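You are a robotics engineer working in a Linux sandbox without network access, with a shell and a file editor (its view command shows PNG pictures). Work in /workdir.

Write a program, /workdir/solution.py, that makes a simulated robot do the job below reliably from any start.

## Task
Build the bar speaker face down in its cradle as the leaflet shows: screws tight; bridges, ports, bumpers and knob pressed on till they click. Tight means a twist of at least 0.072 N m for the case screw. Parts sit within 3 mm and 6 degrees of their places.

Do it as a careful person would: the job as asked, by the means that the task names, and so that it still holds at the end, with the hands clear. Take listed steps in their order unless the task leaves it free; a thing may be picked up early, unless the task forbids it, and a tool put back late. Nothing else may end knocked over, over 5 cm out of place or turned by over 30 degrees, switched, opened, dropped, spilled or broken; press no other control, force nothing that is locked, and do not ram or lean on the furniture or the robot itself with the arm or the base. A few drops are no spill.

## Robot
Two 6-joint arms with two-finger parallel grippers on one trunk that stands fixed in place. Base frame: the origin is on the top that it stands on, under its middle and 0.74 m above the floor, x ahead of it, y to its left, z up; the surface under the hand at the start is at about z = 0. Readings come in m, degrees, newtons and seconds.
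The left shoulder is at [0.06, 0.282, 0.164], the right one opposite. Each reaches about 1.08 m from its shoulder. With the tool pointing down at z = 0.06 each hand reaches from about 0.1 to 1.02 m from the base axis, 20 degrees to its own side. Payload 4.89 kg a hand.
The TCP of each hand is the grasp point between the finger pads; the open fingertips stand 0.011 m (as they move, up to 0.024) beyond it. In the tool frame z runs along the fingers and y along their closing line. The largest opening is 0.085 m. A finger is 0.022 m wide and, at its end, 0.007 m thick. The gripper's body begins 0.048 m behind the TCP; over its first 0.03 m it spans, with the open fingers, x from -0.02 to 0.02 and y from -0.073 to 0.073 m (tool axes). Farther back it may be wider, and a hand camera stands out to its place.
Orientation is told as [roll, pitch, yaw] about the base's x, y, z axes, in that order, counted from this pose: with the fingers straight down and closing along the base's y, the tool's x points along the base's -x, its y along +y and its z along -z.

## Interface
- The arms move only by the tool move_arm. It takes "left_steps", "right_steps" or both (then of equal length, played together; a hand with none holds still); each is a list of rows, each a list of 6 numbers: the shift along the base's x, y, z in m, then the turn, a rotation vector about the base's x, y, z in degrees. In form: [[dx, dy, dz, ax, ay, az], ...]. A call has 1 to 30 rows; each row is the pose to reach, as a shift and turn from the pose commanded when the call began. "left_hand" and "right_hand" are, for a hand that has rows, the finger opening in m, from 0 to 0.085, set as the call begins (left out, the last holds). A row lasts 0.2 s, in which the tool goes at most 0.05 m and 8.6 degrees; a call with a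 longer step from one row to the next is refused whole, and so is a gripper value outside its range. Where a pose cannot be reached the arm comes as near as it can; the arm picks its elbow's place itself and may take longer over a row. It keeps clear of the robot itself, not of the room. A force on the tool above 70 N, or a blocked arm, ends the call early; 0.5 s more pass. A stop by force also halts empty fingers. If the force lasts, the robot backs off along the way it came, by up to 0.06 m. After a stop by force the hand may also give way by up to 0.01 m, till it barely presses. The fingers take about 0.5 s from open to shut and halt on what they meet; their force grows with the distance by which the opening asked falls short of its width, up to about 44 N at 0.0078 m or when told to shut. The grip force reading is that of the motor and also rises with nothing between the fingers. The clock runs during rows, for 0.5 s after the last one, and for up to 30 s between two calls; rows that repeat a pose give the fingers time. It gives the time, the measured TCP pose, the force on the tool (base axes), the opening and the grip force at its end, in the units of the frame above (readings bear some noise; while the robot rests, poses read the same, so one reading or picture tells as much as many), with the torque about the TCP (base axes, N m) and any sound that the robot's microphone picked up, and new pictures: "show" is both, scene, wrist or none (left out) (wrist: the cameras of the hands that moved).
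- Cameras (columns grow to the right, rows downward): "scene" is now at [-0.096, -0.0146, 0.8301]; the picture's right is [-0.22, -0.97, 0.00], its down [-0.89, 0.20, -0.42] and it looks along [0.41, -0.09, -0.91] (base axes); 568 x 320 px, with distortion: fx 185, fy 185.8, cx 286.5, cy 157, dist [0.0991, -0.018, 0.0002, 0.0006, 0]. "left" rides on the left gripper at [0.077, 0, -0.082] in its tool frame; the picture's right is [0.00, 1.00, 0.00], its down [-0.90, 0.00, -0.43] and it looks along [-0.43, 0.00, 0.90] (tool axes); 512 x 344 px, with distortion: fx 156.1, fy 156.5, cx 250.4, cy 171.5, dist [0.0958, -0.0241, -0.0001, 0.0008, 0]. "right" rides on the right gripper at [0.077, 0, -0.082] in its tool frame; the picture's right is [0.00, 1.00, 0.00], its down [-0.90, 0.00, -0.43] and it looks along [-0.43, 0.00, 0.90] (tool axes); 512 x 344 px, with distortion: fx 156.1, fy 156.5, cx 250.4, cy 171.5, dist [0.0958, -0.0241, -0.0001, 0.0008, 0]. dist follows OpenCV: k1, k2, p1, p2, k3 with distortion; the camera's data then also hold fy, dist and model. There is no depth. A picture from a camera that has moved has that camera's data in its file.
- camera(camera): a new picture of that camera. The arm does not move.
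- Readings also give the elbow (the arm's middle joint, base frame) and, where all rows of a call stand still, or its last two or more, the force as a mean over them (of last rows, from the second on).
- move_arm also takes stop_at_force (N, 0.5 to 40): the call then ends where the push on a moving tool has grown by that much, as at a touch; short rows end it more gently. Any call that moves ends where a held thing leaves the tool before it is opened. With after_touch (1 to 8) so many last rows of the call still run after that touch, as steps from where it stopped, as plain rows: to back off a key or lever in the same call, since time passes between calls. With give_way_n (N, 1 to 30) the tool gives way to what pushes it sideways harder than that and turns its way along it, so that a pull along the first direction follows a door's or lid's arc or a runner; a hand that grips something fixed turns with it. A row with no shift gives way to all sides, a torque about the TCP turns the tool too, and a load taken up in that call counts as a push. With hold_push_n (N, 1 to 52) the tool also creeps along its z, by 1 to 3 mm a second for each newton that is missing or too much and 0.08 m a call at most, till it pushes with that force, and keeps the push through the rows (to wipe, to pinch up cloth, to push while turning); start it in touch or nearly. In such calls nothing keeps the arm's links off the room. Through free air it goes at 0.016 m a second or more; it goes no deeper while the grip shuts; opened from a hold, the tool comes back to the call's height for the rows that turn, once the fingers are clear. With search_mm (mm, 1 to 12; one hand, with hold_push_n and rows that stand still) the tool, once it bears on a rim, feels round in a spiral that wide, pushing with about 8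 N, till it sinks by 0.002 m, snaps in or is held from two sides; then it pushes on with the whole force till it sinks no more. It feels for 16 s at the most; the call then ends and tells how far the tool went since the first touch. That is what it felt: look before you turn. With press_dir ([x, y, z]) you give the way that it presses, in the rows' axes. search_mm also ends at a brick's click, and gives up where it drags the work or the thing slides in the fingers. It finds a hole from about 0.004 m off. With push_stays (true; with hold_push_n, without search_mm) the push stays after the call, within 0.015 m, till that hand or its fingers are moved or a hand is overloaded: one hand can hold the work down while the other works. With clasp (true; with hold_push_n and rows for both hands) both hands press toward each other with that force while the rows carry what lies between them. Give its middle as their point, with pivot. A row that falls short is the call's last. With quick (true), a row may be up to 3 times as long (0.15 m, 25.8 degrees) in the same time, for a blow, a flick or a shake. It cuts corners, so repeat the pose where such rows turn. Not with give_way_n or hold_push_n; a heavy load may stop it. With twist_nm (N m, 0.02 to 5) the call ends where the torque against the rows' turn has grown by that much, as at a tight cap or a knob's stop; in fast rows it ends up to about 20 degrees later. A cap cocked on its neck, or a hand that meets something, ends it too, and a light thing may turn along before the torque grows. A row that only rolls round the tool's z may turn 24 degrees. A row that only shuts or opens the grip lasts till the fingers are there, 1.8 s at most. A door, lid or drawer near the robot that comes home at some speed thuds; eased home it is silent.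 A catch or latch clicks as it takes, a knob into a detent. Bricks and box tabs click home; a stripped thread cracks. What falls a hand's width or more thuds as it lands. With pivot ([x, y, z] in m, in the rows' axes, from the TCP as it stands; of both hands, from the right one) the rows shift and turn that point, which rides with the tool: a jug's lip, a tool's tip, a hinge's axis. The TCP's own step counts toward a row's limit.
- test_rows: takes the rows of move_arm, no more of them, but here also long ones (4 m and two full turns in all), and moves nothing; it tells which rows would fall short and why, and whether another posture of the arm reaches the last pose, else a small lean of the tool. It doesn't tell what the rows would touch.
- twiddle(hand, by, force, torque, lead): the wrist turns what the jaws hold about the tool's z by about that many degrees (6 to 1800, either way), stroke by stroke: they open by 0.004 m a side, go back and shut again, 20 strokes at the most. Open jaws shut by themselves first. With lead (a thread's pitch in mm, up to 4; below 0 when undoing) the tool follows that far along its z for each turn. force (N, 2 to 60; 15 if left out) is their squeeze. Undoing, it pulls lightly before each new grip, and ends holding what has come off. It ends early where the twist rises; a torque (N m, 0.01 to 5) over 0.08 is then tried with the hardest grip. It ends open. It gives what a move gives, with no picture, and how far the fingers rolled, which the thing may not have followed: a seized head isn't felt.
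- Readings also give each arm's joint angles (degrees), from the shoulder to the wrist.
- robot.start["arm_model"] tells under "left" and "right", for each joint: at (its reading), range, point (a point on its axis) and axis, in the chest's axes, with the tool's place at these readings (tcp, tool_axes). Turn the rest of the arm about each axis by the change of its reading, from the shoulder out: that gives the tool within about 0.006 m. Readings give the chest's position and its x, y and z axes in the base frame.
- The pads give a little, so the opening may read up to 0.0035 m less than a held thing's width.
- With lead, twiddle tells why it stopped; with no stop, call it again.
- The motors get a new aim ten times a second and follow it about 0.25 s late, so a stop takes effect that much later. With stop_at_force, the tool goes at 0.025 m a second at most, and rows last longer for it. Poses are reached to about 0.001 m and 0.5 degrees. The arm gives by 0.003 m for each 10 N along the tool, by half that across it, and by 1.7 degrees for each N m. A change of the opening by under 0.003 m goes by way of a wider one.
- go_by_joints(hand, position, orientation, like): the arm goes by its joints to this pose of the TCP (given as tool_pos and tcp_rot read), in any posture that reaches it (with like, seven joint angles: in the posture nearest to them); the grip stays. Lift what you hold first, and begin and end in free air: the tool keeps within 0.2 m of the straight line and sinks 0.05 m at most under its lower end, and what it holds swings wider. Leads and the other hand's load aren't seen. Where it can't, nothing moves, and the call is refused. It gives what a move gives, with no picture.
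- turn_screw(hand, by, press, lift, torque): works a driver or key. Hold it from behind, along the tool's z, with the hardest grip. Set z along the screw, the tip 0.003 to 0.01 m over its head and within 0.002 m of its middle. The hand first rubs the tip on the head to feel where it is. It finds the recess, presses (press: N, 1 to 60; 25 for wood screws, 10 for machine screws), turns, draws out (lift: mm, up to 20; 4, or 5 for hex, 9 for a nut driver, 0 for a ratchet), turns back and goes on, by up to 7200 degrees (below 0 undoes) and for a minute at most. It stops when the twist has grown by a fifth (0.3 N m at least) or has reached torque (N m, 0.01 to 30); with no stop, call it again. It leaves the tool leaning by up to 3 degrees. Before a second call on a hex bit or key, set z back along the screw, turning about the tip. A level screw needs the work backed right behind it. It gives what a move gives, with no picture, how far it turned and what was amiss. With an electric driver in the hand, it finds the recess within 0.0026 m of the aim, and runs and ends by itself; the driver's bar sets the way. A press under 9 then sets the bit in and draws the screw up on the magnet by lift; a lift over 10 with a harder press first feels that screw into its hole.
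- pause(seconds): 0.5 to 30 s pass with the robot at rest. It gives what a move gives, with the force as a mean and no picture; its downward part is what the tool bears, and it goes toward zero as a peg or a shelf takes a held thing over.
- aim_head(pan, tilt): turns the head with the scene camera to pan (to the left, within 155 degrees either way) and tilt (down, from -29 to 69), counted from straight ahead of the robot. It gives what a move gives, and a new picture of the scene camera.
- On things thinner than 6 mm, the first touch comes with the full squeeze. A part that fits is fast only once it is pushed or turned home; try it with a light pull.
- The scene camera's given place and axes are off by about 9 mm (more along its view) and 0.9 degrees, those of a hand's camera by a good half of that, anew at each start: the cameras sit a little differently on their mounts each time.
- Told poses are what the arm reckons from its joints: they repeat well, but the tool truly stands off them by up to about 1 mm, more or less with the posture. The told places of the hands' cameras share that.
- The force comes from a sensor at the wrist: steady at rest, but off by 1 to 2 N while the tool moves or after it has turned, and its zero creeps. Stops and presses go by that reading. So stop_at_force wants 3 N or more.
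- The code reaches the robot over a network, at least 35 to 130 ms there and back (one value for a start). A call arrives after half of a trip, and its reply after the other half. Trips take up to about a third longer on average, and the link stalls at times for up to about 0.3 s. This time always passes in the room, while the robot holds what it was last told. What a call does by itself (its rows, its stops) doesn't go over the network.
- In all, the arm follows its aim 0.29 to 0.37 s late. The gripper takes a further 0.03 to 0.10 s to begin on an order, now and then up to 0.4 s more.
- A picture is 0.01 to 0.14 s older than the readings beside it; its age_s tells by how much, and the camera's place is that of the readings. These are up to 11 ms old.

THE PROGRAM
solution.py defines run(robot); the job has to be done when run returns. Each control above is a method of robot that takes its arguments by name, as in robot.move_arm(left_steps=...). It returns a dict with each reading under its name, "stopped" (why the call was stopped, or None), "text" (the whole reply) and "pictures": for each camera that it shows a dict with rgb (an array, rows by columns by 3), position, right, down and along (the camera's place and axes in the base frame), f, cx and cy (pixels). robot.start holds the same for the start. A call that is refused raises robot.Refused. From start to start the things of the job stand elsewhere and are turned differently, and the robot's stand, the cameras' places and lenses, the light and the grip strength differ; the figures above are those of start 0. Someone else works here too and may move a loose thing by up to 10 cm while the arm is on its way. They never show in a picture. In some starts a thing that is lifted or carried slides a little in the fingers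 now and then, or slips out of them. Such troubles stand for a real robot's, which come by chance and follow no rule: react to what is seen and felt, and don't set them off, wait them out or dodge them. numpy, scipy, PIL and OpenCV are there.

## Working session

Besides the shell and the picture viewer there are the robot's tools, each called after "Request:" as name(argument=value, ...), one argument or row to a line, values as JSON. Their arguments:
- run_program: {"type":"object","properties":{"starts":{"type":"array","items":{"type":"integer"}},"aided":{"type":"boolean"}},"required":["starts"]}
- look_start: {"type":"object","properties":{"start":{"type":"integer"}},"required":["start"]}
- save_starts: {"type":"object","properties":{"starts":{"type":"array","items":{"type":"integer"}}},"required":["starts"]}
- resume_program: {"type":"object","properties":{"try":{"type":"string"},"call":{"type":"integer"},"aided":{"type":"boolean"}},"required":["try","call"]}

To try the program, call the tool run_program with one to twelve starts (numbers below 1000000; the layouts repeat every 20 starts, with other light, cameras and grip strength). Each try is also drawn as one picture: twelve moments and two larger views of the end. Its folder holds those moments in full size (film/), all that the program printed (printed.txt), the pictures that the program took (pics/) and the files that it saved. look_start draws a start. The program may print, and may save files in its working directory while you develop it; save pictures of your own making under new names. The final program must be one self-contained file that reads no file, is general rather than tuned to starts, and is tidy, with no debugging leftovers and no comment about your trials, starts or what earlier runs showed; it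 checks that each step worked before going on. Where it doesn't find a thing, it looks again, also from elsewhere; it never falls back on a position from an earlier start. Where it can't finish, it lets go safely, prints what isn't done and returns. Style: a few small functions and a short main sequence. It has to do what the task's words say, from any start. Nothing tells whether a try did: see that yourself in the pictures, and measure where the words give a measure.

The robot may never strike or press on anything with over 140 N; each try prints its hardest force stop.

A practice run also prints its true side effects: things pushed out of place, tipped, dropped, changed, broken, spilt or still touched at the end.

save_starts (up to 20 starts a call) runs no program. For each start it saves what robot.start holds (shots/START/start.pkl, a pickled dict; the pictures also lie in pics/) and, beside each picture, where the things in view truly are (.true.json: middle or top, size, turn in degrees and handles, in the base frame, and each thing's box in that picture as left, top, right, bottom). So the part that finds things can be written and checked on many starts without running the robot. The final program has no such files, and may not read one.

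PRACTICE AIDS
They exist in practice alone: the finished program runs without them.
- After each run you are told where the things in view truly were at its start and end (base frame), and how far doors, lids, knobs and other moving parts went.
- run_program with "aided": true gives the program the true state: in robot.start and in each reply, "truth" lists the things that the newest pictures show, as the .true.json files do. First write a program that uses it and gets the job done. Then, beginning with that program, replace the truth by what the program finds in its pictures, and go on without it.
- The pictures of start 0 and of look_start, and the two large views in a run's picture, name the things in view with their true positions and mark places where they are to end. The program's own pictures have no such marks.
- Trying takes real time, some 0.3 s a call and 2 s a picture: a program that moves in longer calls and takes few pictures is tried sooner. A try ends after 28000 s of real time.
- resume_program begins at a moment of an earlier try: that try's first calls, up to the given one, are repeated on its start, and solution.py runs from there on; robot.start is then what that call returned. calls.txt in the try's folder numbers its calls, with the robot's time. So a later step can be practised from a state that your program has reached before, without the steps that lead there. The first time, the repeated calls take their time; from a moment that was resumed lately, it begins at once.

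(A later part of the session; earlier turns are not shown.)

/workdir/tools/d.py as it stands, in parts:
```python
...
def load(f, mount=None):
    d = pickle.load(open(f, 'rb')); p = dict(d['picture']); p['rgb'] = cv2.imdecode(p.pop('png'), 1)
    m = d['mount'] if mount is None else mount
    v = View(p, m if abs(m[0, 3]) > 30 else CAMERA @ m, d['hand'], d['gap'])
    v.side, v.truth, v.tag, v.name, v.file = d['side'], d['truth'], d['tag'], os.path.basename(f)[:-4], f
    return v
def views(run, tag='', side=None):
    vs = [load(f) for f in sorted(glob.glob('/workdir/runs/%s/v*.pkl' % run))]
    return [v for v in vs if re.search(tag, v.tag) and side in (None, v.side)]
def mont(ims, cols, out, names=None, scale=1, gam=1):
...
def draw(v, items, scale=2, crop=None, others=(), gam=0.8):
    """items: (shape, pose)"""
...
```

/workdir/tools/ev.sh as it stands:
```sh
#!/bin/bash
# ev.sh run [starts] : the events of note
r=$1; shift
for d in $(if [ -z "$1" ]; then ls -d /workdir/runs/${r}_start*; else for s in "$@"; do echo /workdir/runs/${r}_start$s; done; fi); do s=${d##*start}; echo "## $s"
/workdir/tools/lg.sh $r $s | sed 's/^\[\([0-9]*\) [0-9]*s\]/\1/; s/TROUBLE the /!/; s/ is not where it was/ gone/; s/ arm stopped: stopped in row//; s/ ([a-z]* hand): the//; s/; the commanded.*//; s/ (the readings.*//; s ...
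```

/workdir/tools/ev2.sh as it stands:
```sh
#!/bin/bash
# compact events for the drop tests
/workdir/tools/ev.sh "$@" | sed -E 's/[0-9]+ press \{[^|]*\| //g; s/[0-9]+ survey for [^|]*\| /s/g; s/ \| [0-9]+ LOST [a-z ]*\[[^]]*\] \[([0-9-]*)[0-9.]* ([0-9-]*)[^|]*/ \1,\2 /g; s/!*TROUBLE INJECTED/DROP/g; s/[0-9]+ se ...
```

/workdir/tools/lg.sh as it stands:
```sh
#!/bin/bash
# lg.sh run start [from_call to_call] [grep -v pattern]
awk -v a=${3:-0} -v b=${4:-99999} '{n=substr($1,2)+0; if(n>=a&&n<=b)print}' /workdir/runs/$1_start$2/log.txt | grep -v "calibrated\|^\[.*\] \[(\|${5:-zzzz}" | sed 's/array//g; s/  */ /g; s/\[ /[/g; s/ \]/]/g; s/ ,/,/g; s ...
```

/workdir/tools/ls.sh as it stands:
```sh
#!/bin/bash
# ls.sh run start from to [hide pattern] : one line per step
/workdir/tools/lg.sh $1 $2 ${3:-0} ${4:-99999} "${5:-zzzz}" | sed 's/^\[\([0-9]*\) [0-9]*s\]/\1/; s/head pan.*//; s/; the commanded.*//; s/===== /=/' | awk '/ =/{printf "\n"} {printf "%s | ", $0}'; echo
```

Request:
run_program(
  starts=[180,181,182,183,185,186,191],
  aided=true,
)

```text
start 180: the program ran to its end; ended at 4321 s after 2843 calls; force stops 0; side effects: none; picture: runs/040_start180/film.png
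truly, at the start (base frame, m): front housing middle [0.426, -0.1, 0.022], turned -91.0 degrees; steel mesh disc middle [0.181, -0.08, 0.003], turned -77.0 degrees; bar driver middle [0.211, 0.206, 0.012], turned 142.0 degrees; steel mesh disc middle [0.036, 0.235, 0.003], turned 91.0 degrees; bar driver middle [0.12, 0.016, 0.012], turned 86.0 degrees; blue cell pack middle [0.461, 0.122, 0.01], turned -80.0 degrees; sound board middle [0.351, 0.448, 0.024], turned -8.0 degrees; rear shell middle [0.424, -0.383, 0.019], turned 0.0 degrees; driver bridge middle [0.288, 0.344, 0.004], turned 59.0 degrees; driver bridge middle [0.584, 0.211, 0.004], turned -16.0 degrees; bass port middle [0.161, 0.093, 0.011], turned 3.0 degrees; rubber bumper middle [0.505, 0.244, 0.006], turned 114.0 degrees; bass port middle [0.31, 0.165, 0.011], turned 58.0 degrees; rubber bumper middle [0.381, 0.138, 0.006], turned 153.0 degrees; ribbed knob middle [0.404, 0.338, 0.008], turned 106.0 degrees; leaflet middle [0.623, -0.089, 0.133], turned -88.0 degrees
truly, at the end (base frame, m): front housing middle [0.291, -0.079, 0.034], turned -90.0 degrees; bar driver middle [0.211, 0.206, 0.012], turned 142.0 degrees; bar driver middle [0.452, 0.219, 0.012], turned 84.0 degrees; sound board middle [0.291, -0.118, 0.045], turned -90.0 degrees; rear shell middle [0.292, -0.078, 0.055], turned -90.0 degrees; case screw middle [0.326, 0.081, 0.057], turned 32.0 degrees; case screw middle [0.256, 0.081, 0.057], turned -14.0 degrees; case screw middle [0.326, -0.239, 0.057], turned -174.0 degrees; bass port middle [0.317, 0.0, 0.055], turned -4.0 degrees; rubber bumper middle [0.292, 0.044, 0.064], turned 76.0 degrees; bass port middle [0.317, -0.156, 0.055], turned -112.0 degrees; rubber bumper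 middle [0.292, -0.2, 0.064], turned 113.0 degrees; ribbed knob middle [0.3, -0.047, 0.082], turned 72.0 degrees; medium coil middle [0.28, -0.975, 0.011], turned -90.0 degrees
GAVE UP the left arm stopped: stopped in row 8 (left hand): the held thing left the tool; the commanded pose is now the measured one
GAVE UP the driver cannot be brought to its seat
GAVE UP no knob was found

start 181: the program ran to its end; ended at 1375 s after 928 calls; force stops 0; side effects: none; picture: runs/040_start181/film.png
truly, at the start (base frame, m): front housing middle [0.447, -0.067, 0.022], turned -90.0 degrees; steel mesh disc middle [0.148, 0.169, 0.003], turned 139.0 degrees; bar driver middle [0.346, 0.443, 0.012], turned -96.0 degrees; bar driver middle [0.657, 0.248, 0.012], turned 95.0 degrees; blue cell pack middle [0.298, 0.197, 0.01], turned 84.0 degrees; sound board middle [0.368, 0.212, 0.024], turned -11.0 degrees; rear shell middle [0.37, -0.37, 0.019], turned 0.0 degrees; driver bridge middle [0.473, 0.177, 0.004], turned 129.0 degrees; driver bridge middle [0.217, 0.196, 0.004], turned -85.0 degrees; bass port middle [0.232, 0.324, 0.011], turned 102.0 degrees; rubber bumper middle [0.384, 0.311, 0.006], turned 11.0 degrees; bass port middle [0.136, 0.031, 0.011], turned -107.0 degrees; rubber bumper middle [0.334, 0.338, 0.006], turned 109.0 degrees; ribbed knob middle [0.536, 0.263, 0.008], turned -14.0 degrees; leaflet middle [0.628, -0.091, 0.133], turned -90.0 degrees; cross screwdriver middle [0.478, -0.5, 0.015], turned -7.0 degrees
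truly, at the end (base frame, m): front housing middle [0.29, -0.079, 0.034], turned -90.0 degrees; rear shell middle [0.29, -0.078, 0.055], turned -90.0 degrees; case screw middle [0.325, 0.081, 0.057], turned 174.0 degrees; case screw middle [0.255, -0.239, 0.057], turned -59.0 degrees; bass port middle [0.315, 0.0, 0.055], turned 18.0 degrees; rubber bumper middle [0.291, -0.2, 0.064], turned -33.0 degrees; bass port middle [0.316, -0.156, 0.055], turned -172.0 degrees; rubber bumper middle [0.29, 0.044, 0.064], turned 49.0 degrees; ribbed knob middle [0.278, -0.128, 0.067], turned -88.0 degrees; medium coil middle [0.28, -0.975, 0.011], turned -90.0 degrees

start 182: the program ran to its end; ended at 1278 s after 869 calls; force stops 0; side effects: none; picture: runs/040_start182/film.png
truly, at the start (base frame, m): front housing middle [0.383, -0.15, 0.022], turned -97.0 degrees; steel mesh disc middle [0.106, 0.064, 0.003], turned -83.0 degrees; bar driver middle [0.086, -0.122, 0.012], turned 67.0 degrees; bar driver middle [0.239, 0.211, 0.012], turned -90.0 degrees; blue cell pack middle [0.342, 0.149, 0.01], turned -95.0 degrees; sound board middle [0.34, 0.259, 0.024], turned 174.0 degrees; rear shell middle [0.382, -0.446, 0.019], turned 180.0 degrees; driver bridge middle [0.629, 0.149, 0.004], turned -132.0 degrees; driver bridge middle [0.477, 0.161, 0.004], turned 110.0 degrees; rubber bumper middle [0.255, 0.307, 0.006], turned 166.0 degrees; bass port middle [0.07, 0.2, 0.011], turned 37.0 degrees; rubber bumper middle [0.28, 0.118, 0.006], turned -142.0 degrees; ribbed knob middle [0.245, 0.38, 0.008], turned 32.0 degrees; leaflet middle [0.57, -0.141, 0.133], turned -93.0 degrees
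truly, at the end (base frame, m): front housing middle [0.24, -0.13, 0.034], turned -90.0 degrees; sound board middle [0.24, -0.169, 0.045], turned -90.0 degrees; rear shell middle [0.24, -0.131, 0.055], turned -90.0 degrees; case screw middle [0.204, -0.29, 0.057], turned -82.0 degrees; case screw middle [0.275, 0.03, 0.057], turned -143.0 degrees; bass port middle [0.265, -0.209, 0.055], turned 22.0 degrees; rubber bumper middle [0.24, -0.009, 0.064], turned 144.0 degrees; bass port middle [0.265, -0.053, 0.055], turned 108.0 degrees; rubber bumper middle [0.239, -0.253, 0.064], turned -157.0 degrees; ribbed knob middle [0.228, -0.179, 0.067], turned 29.0 degrees; medium coil middle [0.23, -1.025, 0.011], turned -90.0 degrees; large coil middle [0.23, -1.1, 0.014], turned -90.0 degrees
GAVE UP the screw is not where it was

start 183: the program ran to its end; ended at 1650 s after 1033 calls; force stops 0; side effects: none; picture: runs/040_start183/film.png
truly, at the start (base frame, m): front housing middle [0.434, -0.021, 0.022], turned 94.0 degrees; steel mesh disc middle [0.214, 0.387, 0.003], turned 63.0 degrees; bar driver middle [0.379, 0.346, 0.012], turned -157.0 degrees; steel mesh disc middle [0.02, 0.19, 0.003], turned -81.0 degrees; bar driver middle [0.158, 0.125, 0.012], turned 143.0 degrees; blue cell pack middle [0.584, 0.315, 0.01], turned 87.0 degrees; sound board middle [0.411, 0.229, 0.024], turned -152.0 degrees; rear shell middle [0.403, -0.258, 0.019], turned 0.0 degrees; driver bridge middle [0.454, 0.458, 0.004], turned 46.0 degrees; driver bridge middle [0.56, 0.435, 0.004], turned 89.0 degrees; bass port middle [0.258, 0.505, 0.011], turned -164.0 degrees; rubber bumper middle [0.318, 0.57, 0.006], turned -71.0 degrees; bass port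 middle [0.273, 0.261, 0.011], turned -180.0 degrees; ribbed knob middle [0.195, 0.204, 0.008], turned 77.0 degrees; leaflet middle [0.629, 0.02, 0.133], turned -90.0 degrees; cross screwdriver middle [0.461, -0.379, 0.015], turned -25.0 degrees
truly, at the end (base frame, m): front housing middle [0.319, 0.017, 0.044], turned -99.0 degrees; steel mesh disc middle [0.338, 0.127, 0.03], turned 108.0 degrees; bar driver middle [0.424, 0.132, 0.012], turned 117.0 degrees; steel mesh disc middle [0.199, 0.164, 0.003], turned -49.0 degrees; bar driver middle [0.336, 0.128, 0.045], turned 90.0 degrees; blue cell pack middle [0.32, 0.042, 0.044], turned 78.0 degrees; sound board middle [0.424, 0.227, 0.024], turned 180.0 degrees; rear shell middle [0.403, -0.258, 0.019], turned -179.0 degrees; driver bridge middle [0.332, -0.008, 0.043], turned -103.0 degrees; driver bridge middle [0.335, 0.128, 0.061], turned -99.0 degrees; bass port middle [0.258, 0.505, 0.011], turned -164.0 degrees; rubber bumper middle [0.318, 0.57, 0.006], turned -71.0 degrees; bass port middle [0.273, 0.261, 0.011], turned -180.0 degrees; rubber bumper middle [0.114, 0.284, 0.006], turned -99.0 degrees; ribbed knob middle [0.194, 0.204, 0.008], turned 77.0 degrees; medium coil middle [0.28, -0.875, 0.011], turned -90.0 degrees
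GAVE UP the mesh disc is not where it was
GAVE UP the driver does not sit in its place
GAVE UP the bridge is not where it was
GAVE UP the sound board did not go in
GAVE UP INJECTED
GAVE UP the rear shell did not go in

start 185: the program ran to its end; ended at 325 s after 221 calls; force stops 0; side effects: bar grille0 is still touched; picture: runs/040_start185/film.png
truly, at the start (base frame, m): front housing middle [0.439, -0.038, 0.022], turned -90.0 degrees; steel mesh disc middle [0.132, 0.24, 0.003], turned -69.0 degrees; bar driver middle [0.575, 0.345, 0.012], turned 106.0 degrees; steel mesh disc middle [0.235, 0.242, 0.003], turned 115.0 degrees; bar driver middle [0.386, 0.339, 0.012], turned -46.0 degrees; blue cell pack middle [0.096, 0.044, 0.01], turned 1.0 degrees; sound board middle [0.556, 0.481, 0.024], turned 80.0 degrees; rear shell middle [0.472, -0.305, 0.019], turned 0.0 degrees; driver bridge middle [0.393, 0.228, 0.004], turned 156.0 degrees; driver bridge middle [0.515, 0.263, 0.004], turned -90.0 degrees; bass port middle [0.31, 0.428, 0.011], turned -130.0 degrees; rubber bumper middle [0.485, 0.412, 0.006], turned 154.0 degrees; ribbed knob middle [0.468, 0.333, 0.008], turned 39.0 degrees; leaflet middle [0.629, -0.03, 0.133], turned -90.0 degrees; cross screwdriver middle [0.518, -0.43, 0.015], turned 11.0 degrees
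truly, at the end (base frame, m): front housing middle [0.29, -0.03, 0.034], turned -90.0 degrees; steel mesh disc middle [0.29, 0.082, 0.018], turned -49.0 degrees; bar driver middle [0.575, 0.345, 0.012], turned 106.0 degrees; steel mesh disc middle [0.235, 0.242, 0.003], turned 115.0 degrees; bar driver middle [0.386, 0.339, 0.012], turned -46.0 degrees; blue cell pack middle [0.096, 0.044, 0.01], turned 1.0 degrees; sound board middle [0.556, 0.481, 0.024], turned 80.0 degrees; rear shell middle [0.472, -0.305, 0.019], turned 0.0 degrees; driver bridge middle [0.393, 0.228, 0.004], turned 156.0 degrees; driver bridge middle [0.515, 0.263, 0.004], turned -90.0 degrees; bass port middle [0.31, 0.428, 0.011], turned -130.0 degrees; rubber bumper middle [0.22, 0.359, 0.006], turned -104.0 degrees; bass port middle [0.235, 0.415, 0.011], turned 45.0 degrees; ribbed knob middle [0.468, 0.333, 0.008], turned 39.0 degrees; leaflet middle [0.629, -0.03, 0.133], turned -90.0 degrees
CRASH

start 186: the program ran to its end; ended at 1155 s after 728 calls; force stops 0; side effects: none; picture: runs/040_start186/film.png
truly, at the start (base frame, m): front housing middle [0.416, -0.144, 0.022], turned -89.0 degrees; steel mesh disc middle [0.072, -0.101, 0.003], turned 101.0 degrees; bar driver middle [0.415, 0.197, 0.012], turned -11.0 degrees; steel mesh disc middle [0.544, 0.13, 0.003], turned -77.0 degrees; bar driver middle [0.211, 0.128, 0.012], turned -8.0 degrees; blue cell pack middle [0.518, 0.334, 0.01], turned 103.0 degrees; sound board middle [0.416, 0.377, 0.024], turned -28.0 degrees; rear shell middle [0.343, -0.433, 0.019], turned -5.0 degrees; driver bridge middle [0.111, 0.032, 0.004], turned 55.0 degrees; driver bridge middle [0.585, 0.213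, 0.004], turned -162.0 degrees; case screw middle [0.294, -0.351, 0.01], turned -43.0 degrees; bass port middle [0.297, 0.148, 0.011], turned 127.0 degrees; rubber bumper middle [0.331, 0.07, 0.006], turned 90.0 degrees; bass port middle [0.102, 0.243, 0.011], turned -86.0 degrees; rubber bumper middle [0.379, 0.299, 0.006], turned -77.0 degrees; ribbed knob middle [0.382, 0.082, 0.008], turned 1.0 degrees
truly, at the end (base frame, m): front housing middle [0.239, -0.13, 0.034], turned -90.0 degrees; sound board middle [0.239, -0.167, 0.045], turned -90.0 degrees; rear shell middle [0.239, -0.129, 0.055], turned -90.0 degrees; case screw middle [0.204, -0.29, 0.057], turned -5.0 degrees; bass port middle [0.264, -0.207, 0.055], turned 74.0 degrees; rubber bumper middle [0.24, -0.007, 0.064], turned -1.0 degrees; bass port middle [0.264, -0.051, 0.055], turned -159.0 degrees; rubber bumper middle [0.239, -0.251, 0.064], turned -101.0 degrees; ribbed knob middle [0.227, -0.177, 0.067], turned 8.0 degrees; medium coil middle [0.23, -1.025, 0.011], turned -90.0 degrees; large coil middle [0.23, -1.1, 0.014], turned -90.0 degrees

start 191: the program ran to its end; ended at 2393 s after 1663 calls; force stops 0; side effects: none; picture: runs/040_start191/film.png
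truly, at the start (base frame, m): front housing middle [0.448, 0.007, 0.022], turned -91.0 degrees; steel mesh disc middle [0.519, 0.447, 0.003], turned 163.0 degrees; bar driver middle [0.109, 0.189, 0.012], turned 22.0 degrees; steel mesh disc middle [0.46, 0.28, 0.003], turned 101.0 degrees; bar driver middle [0.248, 0.416, 0.012], turned -89.0 degrees; blue cell pack middle [0.34, 0.389, 0.01], turned 73.0 degrees; sound board middle [0.371, 0.294, 0.024], turned 66.0 degrees; rear shell middle [0.318, -0.284, 0.019], turned 1.0 degrees; driver bridge middle [0.109, 0.311, 0.004], turned -151.0 degrees; driver bridge middle [0.552, 0.294, 0.004], turned 116.0 degrees; case screw middle [0.414, -0.192, 0.01], turned -134.0 degrees; case screw middle [0.296, -0.174, 0.014], turned 106.0 degrees; case screw middle [0.253, -0.2, 0.01], turned 12.0 degrees; bass port middle [0.212, 0.263, 0.011], turned -116.0 degrees; rubber bumper middle [0.277, 0.268, 0.006], turned -78.0 degrees; bass port middle [0.439, 0.42, 0.011], turned -86.0 degrees
truly, at the end (base frame, m): front housing middle [0.291, 0.021, 0.034], turned -90.0 degrees; rear shell middle [0.291, 0.02, 0.055], turned -90.0 degrees; case screw middle [0.256, -0.139, 0.057], turned -61.0 degrees; case screw middle [0.259, 0.1, 0.061], turned 146.0 degrees; bass port middle [0.316, -0.058, 0.055], turned 178.0 degrees; rubber bumper middle [0.291, -0.102, 0.064], turned -5.0 degrees; bass port middle [0.316, 0.098, 0.055], turned -111.0 degrees; rubber bumper middle [0.291, 0.142, 0.064], turned -118.0 degrees; ribbed knob middle [0.279, -0.027, 0.067], turned -19.0 degrees; medium coil middle [0.28, -0.875, 0.011], turned -90.0 degrees; large coil middle [0.28, -0.95, 0.014], turned -90.0 degrees
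GAVE UP no screw was found
```

```bash
cd /workdir; W=300 tools/ev2.sh 040; tail -4 runs/040_start185/log.txt | cut -c1-200; cd tools; python - <<'E'
from d import *
vs=views('040_start180','leaflet')
mont([v.rgb[::-1,::-1][40:260,130:400] for v in vs],2,'b',scale=2)
E
```

```text
## 180
<mesh> sss
<driver> 349 DROP 272,30 | aside | aside | aside | aside | aside | aside | 624 !driver cannot be brought to its seat | aside | aside | aside | aside | aside | 841 !left 8 slip 452,239 | aside | 919 !left 8 slip | GAVE UP the left 8 slip 433,239 | 971 !driver gone | aside | aside | aside | aside | as
<screw> 1792 DROP 239,-254 | aside | done [(132 -192 10 0) (255 80 57 0) (232 -308 10 0) (255 -240 57 0)] | 
<bumper> 1968 DROP 320,-87 | done [(291 44 64 0) (292 -200 64 0)] | 
<port> 2054 DROP 313,5 | 2096 !port did not go in | aside | 2133 !port gone | aside | aside | done [(317 0 55 0)] | 
<knob> 2252 DROP 277,-126 | sssss2482 TROUBLE no knob was found | sssss2647 TROUBLE no knob was found | sssss2840 TROUBLE no knob was found | GAVE UP no knob was found [] | 
## 181
<mesh> ss
<screw> ppssp
<port> 639 DROP 237,-76 | ssaside | 767 !right 25 slip 423,-226 | aside | done [(315 0 55 0) (315 -156 55 0)] | 
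<knob> 877 DROP 324,-55 | done [] | 
## 182
<mesh> saside | ssaside | 
<bridge> aside | 
<screw> 458 DROP 228,-260 | 489 MET SOMETHING 22.8 0.0 | 490 MISSED | 517 !screw gone | 545 !screw gone | 553 MET SOMETHING 22.4 0.0 | 554 MISSED | 588 !screw gone | GAVE UP the screw gone [(215 -341 3 81) (59 -300 10 0) (218 -373 10 0) (71 -241 10 0)] | 
<port> aside | saside | 
<knob> aside | 
## 183
<front> 119 !left 9 slip 409,-18 | 
<mesh> aside | ss259 DROP 300,149 | 299 MET SOMETHING 69.1 0.2 | 300 MISSED | 326 !mesh disc gone | 340 MET SOMETHING 69.1 0.3 | 341 MISSED | 367 !mesh disc gone | 383 MET SOMETHING 69.1 0.0 | 384 MISSED | 410 !mesh disc gone | GAVE UP the mesh disc gone [(290 132 18 0) (199 164 3 0)] | 
<driver> 461 !driver does not sit in its place | aside | 496 !driver does not sit in its place | aside | 531 !driver does not sit in its place | aside | 566 !driver does not sit in its place | GAVE UP the driver does not sit in its place [(290 -92 78 0) (290 132 33 0)] | aside | 
<bridge> 609 DROP 300,-59 | 644 MISSED | 669 !bridge gone | 679 MISSED | 704 !bridge gone | 714 MISSED | 739 !bridge gone | GAVE UP the bridge gone [(310 5 26 174) (289 131 50 0)] | 
<sound> 769 !sound board gone | 786 !sound board did not go in | aside | 810 !sound board did not go in | aside | 834 !sound board did not go in | GAVE UP the sound board did not go in [(290 -18 89 0)] | aside | 
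<cell> 858 !cell pack did not go in | aside | 882 !cell pack did not go in | aside | 906 !cell pack did not go in | 910 DROP | GAVE UP INJECTED [(289 50 69 0)] 299,91 | 
<rear> 956 !rear shell did not go in | 958 !right 6 slip 326,-54 | 995 pressed 15 27.4 | 1001 !rear shell does not sit in its place | aside | 1024 !rear shell did not go in | GAVE UP the rear shell did not go in [(290 20 100 1)] | aside | 
## 185
<mesh> 170 !mesh disc gone | 188 !right 13 slip 290,81 | 221 CRASH Traceback (most recent call last): |  if abs(press_home(worker.arm seat target None)) < SEATED: |  File "solution.py" line 1650 in press_home | TypeError: unsupported operand type(s) for -: 'int' and 'NoneType' | 
## 186
<mesh> aside | 
<bridge> aside | 
<screw> 450 DROP 275,-290 | done [(148 -303 10 0) (275 -290 57 0) (205 -290 57 0)] | p
<bumper> 542 DROP 240,-6 | done [(239 -8 64 0)] | 605 DROP 240,-252 | done [(238 -7 64 0)] | 
## 191
<mesh> 230 DROP 305,-60 | aside | done [(290 132 18 0) (289 -92 18 0)] | 
<driver> 317 !right 9 slip 269,138 | aside | 
<bridge> aside | 445 DROP 325,149 | done [(290 132 50 180) (552 294 4 0)] | 
<screw> pppppppppppppppppppp641 !screw did not go in | aside | 658 MISSED | 683 !screw gone | aside | 766 DROP 324,-162 | done [(255 -140 57 0) (89 -79 10 0) (253 -200 10 0)] | 858 DROP 254,102 | ssss1041 MET SOMETHING 23.2 0.4 | 1042 MISSED | 1093 !screw gone | sssss1189 TROUBLE no screw was found 
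<bumper> aside | 1334 DROP 290,142 | done [(277 268 6 0)] | 1396 DROP 281,144 | aside | aside | done [(290 -102 64 0)] | 
<knob> aside | 1610 DROP 298,8 | done [] | 
    log("top", height, arm.clicks - clicks)
                       ~~~~~~~~~~~^~~~~~~~
TypeError: unsupported operand type(s) for -: 'int' and 'NoneType'
```

View /workdir/v/b.png

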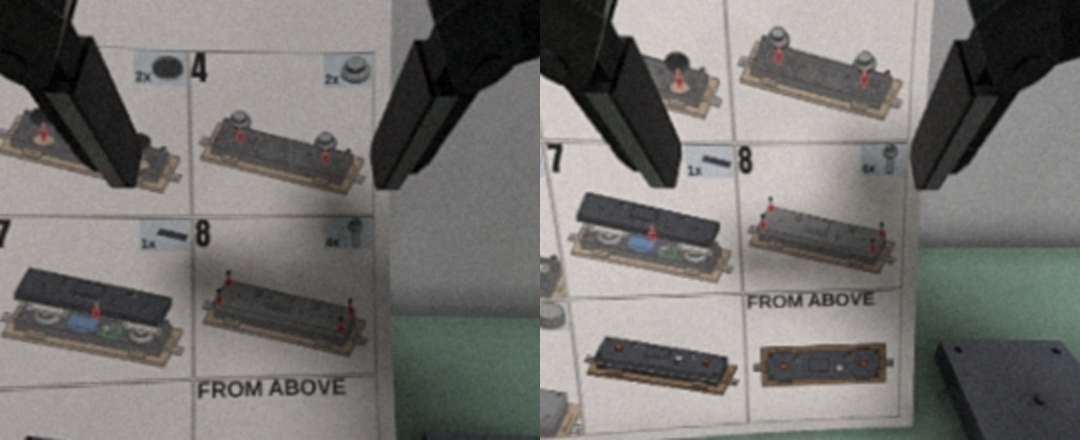

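```bash
cd /workdir/tools; ./ls.sh 040 180 349 470 'seen\|ripple' | cut -c1-1300; echo; ./ls.sh 040 183 259 330 'ripple\|in hand' | cut -c1-600; echo; ./ls.sh 040 183 609 680 'ripple\|in hand' | cut -c1-600
```

```text
349 TROUBLE INJECTED | 
349 =install driver | 349 LOST driver [119.81 16.48] [272.3 30.9 126.] 28.5 | 374 TRUE [('bar driver' [208. 28. 15.] 172)] | 374 identify driver [203. 29. 23.] 4 score 0.21 [206.1 29.8 21.] tilt 180 | 380 hold driver [206. 30.] left cost 48.3 [60. -120.] False | 387 gripped 55.2 23.7 | 388 in hand ([0.3 0.9 1.6 5.1 0.3] 0.77) | 394 set aside [397.04 228.] Lie(tilt=99.0 spin=90) | 419 TRUE [('bar driver' [447. 240. 12.] 180)] | 419 identify driver [454. 238. 22.] 4 score 0.37 [447.8 240.6 20.9] tilt 178 | 421 hold driver [448. 241.] left cost 34.9 [59. 118.] False | 428 gripped 55.2 23.7 | 429 in hand ([0.2 -0.2 -0.7 -0.6 -0.4] 0.86) | 435 set aside [397.04 228.] Lie(tilt=99.0 spin=90) | 460 TRUE [('bar driver' [454. 221. 12.] 180)] | 460 identify driver [457. 220. 22.] 4 score 0.48 [454. 222.5 21.] tilt 180 | 462 hold driver [454. 222.] left cost 35.6 [60. 76.] False | 469 gripped 54.7 23.9 | 470 in hand ([0.4 0. -1.4 -0.8 -0.3] 0.86) | 

259 TROUBLE INJECTED | 
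259 =install mesh disc | 259 LOST mesh disc [20.17 189.31] [300.95 149.98 125.1] 49.6 | 285 TRUE [('steel mesh disc' [199. 164. 3.] 0)] | 285 identify mesh disc [201. 169. 19.] 4 score 0.68 [199.4 163.9 3.] tilt 0 | 287 hold mesh disc [199. 164.] left cost 65.2 [-0. -15.] True | 288 seen mesh disc [-0.26 -0.14 -0.01] sup 0.90 | 294 mesh floor -0.1 | 296 seen mesh disc [-0.07 -0.33 -0.01] sup 0.98 | 299 MET SOMETHING 69.1 0.2 | 300 MISSED | 326 TRUE [('steel mesh disc' [199. 164. 3.] 0)] | 326 identify mesh disc [198. 163. 17.] 4 score 0.72 [199.4 163.4 3.] tilt 0 | 326 TROUBLE the mesh disc is
326 =install mesh disc | 328 hold mesh disc [199. 163.] left cost 65.6 [-0. 15.] True | 329 seen mesh disc [-0.48 0.59 -0.01] sup 0.98 | 

609 TROUBLE INJECTED | 
609 =install bridge | 609 LOST bridge [454.11 458.19] [300.35 -59.72 125.4] 8.4 | 634 TRUE [('front housing' [291. 20. 34.] 0) ('driver bridge' [306. 7. 26.] 174)] | 634 identify bridge [305. 8. 30.] 4 score 0.52 [306.2 6.9 26.7] tilt 0 | 636 hold bridge [306. 7.] left cost 38.8 [-18. -101.] False | 637 seen bridge [-0.66 -1.86 0.05] sup 0.77 | 639 seen bridge [-0.21 0.62 -0.37] sup 0.68 | 643 gripped 8.4 0.0 | 644 MISSED | 669 TRUE [('front housing' [291. 19. 34.] 0) ('driver bridge' [308. 6. 26.] 174)] | 669 identify bridge [308. 8. 30.] 4 score 0.75 [309. 6. 27.1] tilt 0 | 669 TROUBLE the b
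669 =install bridge | 671 hold bridge [309. 6.] left cost 40.4 [-0. 103.] False | 672 seen bridge [-0.05 1.18 1.2] sup 0.96 | 674 seen bridge [0.23 -0.05 0.27] sup 0.92 | 678 gripped 29.3 26.7 | 679 MISSED | 
```

```bash
cd /workdir/tools && grep -ho "'bar driver', array(\[[^]]*\]), [0-9]*" ../runs/*/log.txt | sed -E 's/.*, +([0-9]+)\.\]\), /\1 /' | sort | uniq -c | sort -rn | head -8 | paste -sd' '; ./ls.sh 040 191 575 700 'peck\|ripple' | cut -c1-560 | head -5; echo; ./ls.sh 040 182 458 556 'ripple\|in hand' | cut -c1-520; grep -h -A1 'TRUE.*screw' ../runs/040_start191/log.txt | tail -9 | cut -c1-110
```

```text
     31 12 180      18 12 0       2 39 0       1 15 172
577 at seat ([0.2 -0. 0.1 -0.2 0.2] 1.0) 40.0 -90.0 | 579 touch [0.49 0.5 0.5] 0 | 585 top -0.1 0 | 
586 =install screw | 588 hold screw [290. -175.] right cost 16.8 [4. 86.] True | 589 seen screw [0.27 -0.06 -0.21] sup 1.00 | 591 seen screw [0.25 -0.06 -0.29] sup 1.00 | 595 gripped 9.6 18.1 | 596 in hand ([-1. 0.3 -0.8 -0.2 0.] 0.93) | 599 at seat ([-1. 0.2 -0.8 -0.3 0.] 0.75) 9.6 45.0 | 599 host [-0.66 0.89 -0.23] 0.99 | 601 touch [-0.06 0.02 8.77] 0 | 641 TROUBLE the screw did not go in | 
641 =install screw | 647 set aside [376. -252.] Lie(tilt=0 spin=90) | 650 hold screw [377. -252.] right cost 2.5 [-0. -0.] True | 651 seen screw [3.09 -1.38 0.] sup 0.58 | 653 seen screw [-2.5 0.39 0.] sup 0.45 | 657 gripped 1.2 0.2 | 658 MISSED | 683 TRUE [('case screw' [380. -257. 3.] 81)] | 683 identify screw [384. -252. 6.] 4 score 0.27 [386.2 -251.6 4.8] tilt 81 | 683 TROUBLE the screw is not where it was | 
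683 =install screw | 685 hold screw [373. -264.] right cost 67.8 [0. 42.] False | 686 seen screw [0.22 0.29 -3.18] sup 0.65 | 688 seen screw [-0.21 -0.05 -2.1] sup 0.63 | 692 gripped 8.9 26.0 | 693 in hand ([2.2 -0.2 0.1 2.2 0.1] 0.59) | 699 set aside [360.6 -243.11] Lie(tilt=81 spin=90) | 

458 TROUBLE INJECTED | 
458 =install screw | 458 LOST screw [183.4 -405.09] [228.7 -260.6 125.6] 2.0 | 477 TRUE [('case screw' [215. -341. 3.] 81)] | 477 identify screw [215. -343. 18.] 3 score 0.10 [210. -345.6 4.8] tilt 81 | 483 hold screw [223. -333.] left cost 143.4 [-18. -136.] False | 484 seen screw [0.67 -0.51 -5.47] sup 0.86 | 486 seen screw [2.48 2.09 -0.18] sup 0.78 | 489 MET SOMETHING 22.8 0.0 | 490 MISSED | 517 TRUE [('case screw' [215. -341. 3.] 81)] | 517 identify screw [209. -337. 18.] 4 score 0.04 [210.3 -346.5 4.8] tilt 8
517 =install screw | 523 hold screw [222. -333.] right cost 153.6 [32. 47.] False | 524 seen screw [0.03 -0.45 -4.51] sup 0.66 | 526 seen screw [2.45 1.92 3.23] sup 0.37 | 545 TRUE [('case screw' [215. -341. 3.] 81) ('case screw' [218. -373. 10.] 0)] | 545 identify screw [209. -345. 6.] 3 score 0.12 [209.3 -345.1 4.8] tilt 81 | 545 TROUBLE the screw is not where it was | 
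545 =install screw | 547 hold screw [224. -334.] right cost 150.4 [32. 37.] False | 548 seen screw [-0.49 0.09 2.22] sup 0.65 | 550 seen screw [0.8 2.35 8.02] sup 0.47 | 553 MET SOMETHING 22.4 0.0 | 554 MISSED | 
--
[683 1013s] TRUE [('case screw', array([ 380., -257.,    3.]), 81)]
[683 1013s] identify screw  [ 384. -252.    6.] 4 score 0.27 [ 386.2 -251.6    4.8] tilt 81
--
[724 1070s] TRUE [('case screw', array([ 367., -247.,    3.]), 81)]
[724 1070s] identify screw  [ 372. -249.    8.] 4 score 0.28 [ 374.8 -251.7    4.8] tilt 81
--
[793 1177s] TRUE [('case screw', array([ 348., -191.,    3.]), 81)]
[793 1177s] identify screw  [ 348. -196.    7.] 4 score 0.28 [ 347.8 -198.5    4.8] tilt 81
```

```bash
cd /workdir/tools && python - <<'E'
from d import *
fs=sorted(glob.glob('/workdir/runs/040_start191/v*.pkl'))
vs=[load(f) for f in fs if 858<int(f[-8:-4])<880][:4]
ims=[draw(v,[],3,((259,100,61),40)) for v in vs]
fs=sorted(glob.glob('/workdir/runs/040_start183/v*.pkl'))
vs=[load(f) for f in fs if 622<int(f[-8:-4])<=634][:4]
ims+=[draw(v,[],1.5,((306,7,26),80)) for v in vs]
mont(ims,4,'a')
E
./ls.sh 040 191 858 1095 'ripple\|in hand' | cut -c1-1100
```

```text
858 TROUBLE INJECTED | 
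858 =install screw | 858 LOST screw [88.87 -79.86] [254.6 102.8 125.9] 1.9 | 883 identify screw [110. -70. 18.] 4 score -0.59 [107.9 -69.3 18.] tilt 0 | 906 identify screw [268. -186. 18.] 4 score -0.32 [273.5 -175.1 4.8] tilt 81 | 906 survey for screw right 0 | 920 identify screw [409. -172. 18.] 4 score -0.57 [415. -171.1 4.8] tilt 81 | 933 identify screw [427. -450. 18.] 4 score -0.46 [420.2 -450.5 4.8] tilt 81 | 947 identify screw [456. -464. 18.] 4 score -0.51 [460. -468.9 4.8] tilt 81 | 947 survey for screw right 12 | 971 survey for screw left 12 | 999 survey for screw right 7 | 1033 identify screw [304. -384. 15.] 4 score 0.19 [316.1 -396.6 30.1] tilt 10 | 1035 hold screw [313. -395.] right cost 2.0 [10. -23.] True | 1036 seen screw [0.23 -0.24 0.03] sup 0.90 | 1038 seen screw [-0.12 0.08 0.09] sup 0.90 | 1041 MET SOMETHING 23.2 0.4 | 1042 MISSED | 1067 identify screw [360. -448. 15.] 4 score -0.45 [360.2 -448.7 4.8] tilt 81 | 1080 identify screw [447. -492. 18.] 4 score -0.41 [442.7 -488.7 4.8] tilt 81 | 1093 identify screw [463. -470. 18.] 4 score -0.57 [464.6 -471.7 2.] til
1093 =install screw | 1093 survey for screw right 0 | 1093 survey for screw right 12 | 
```

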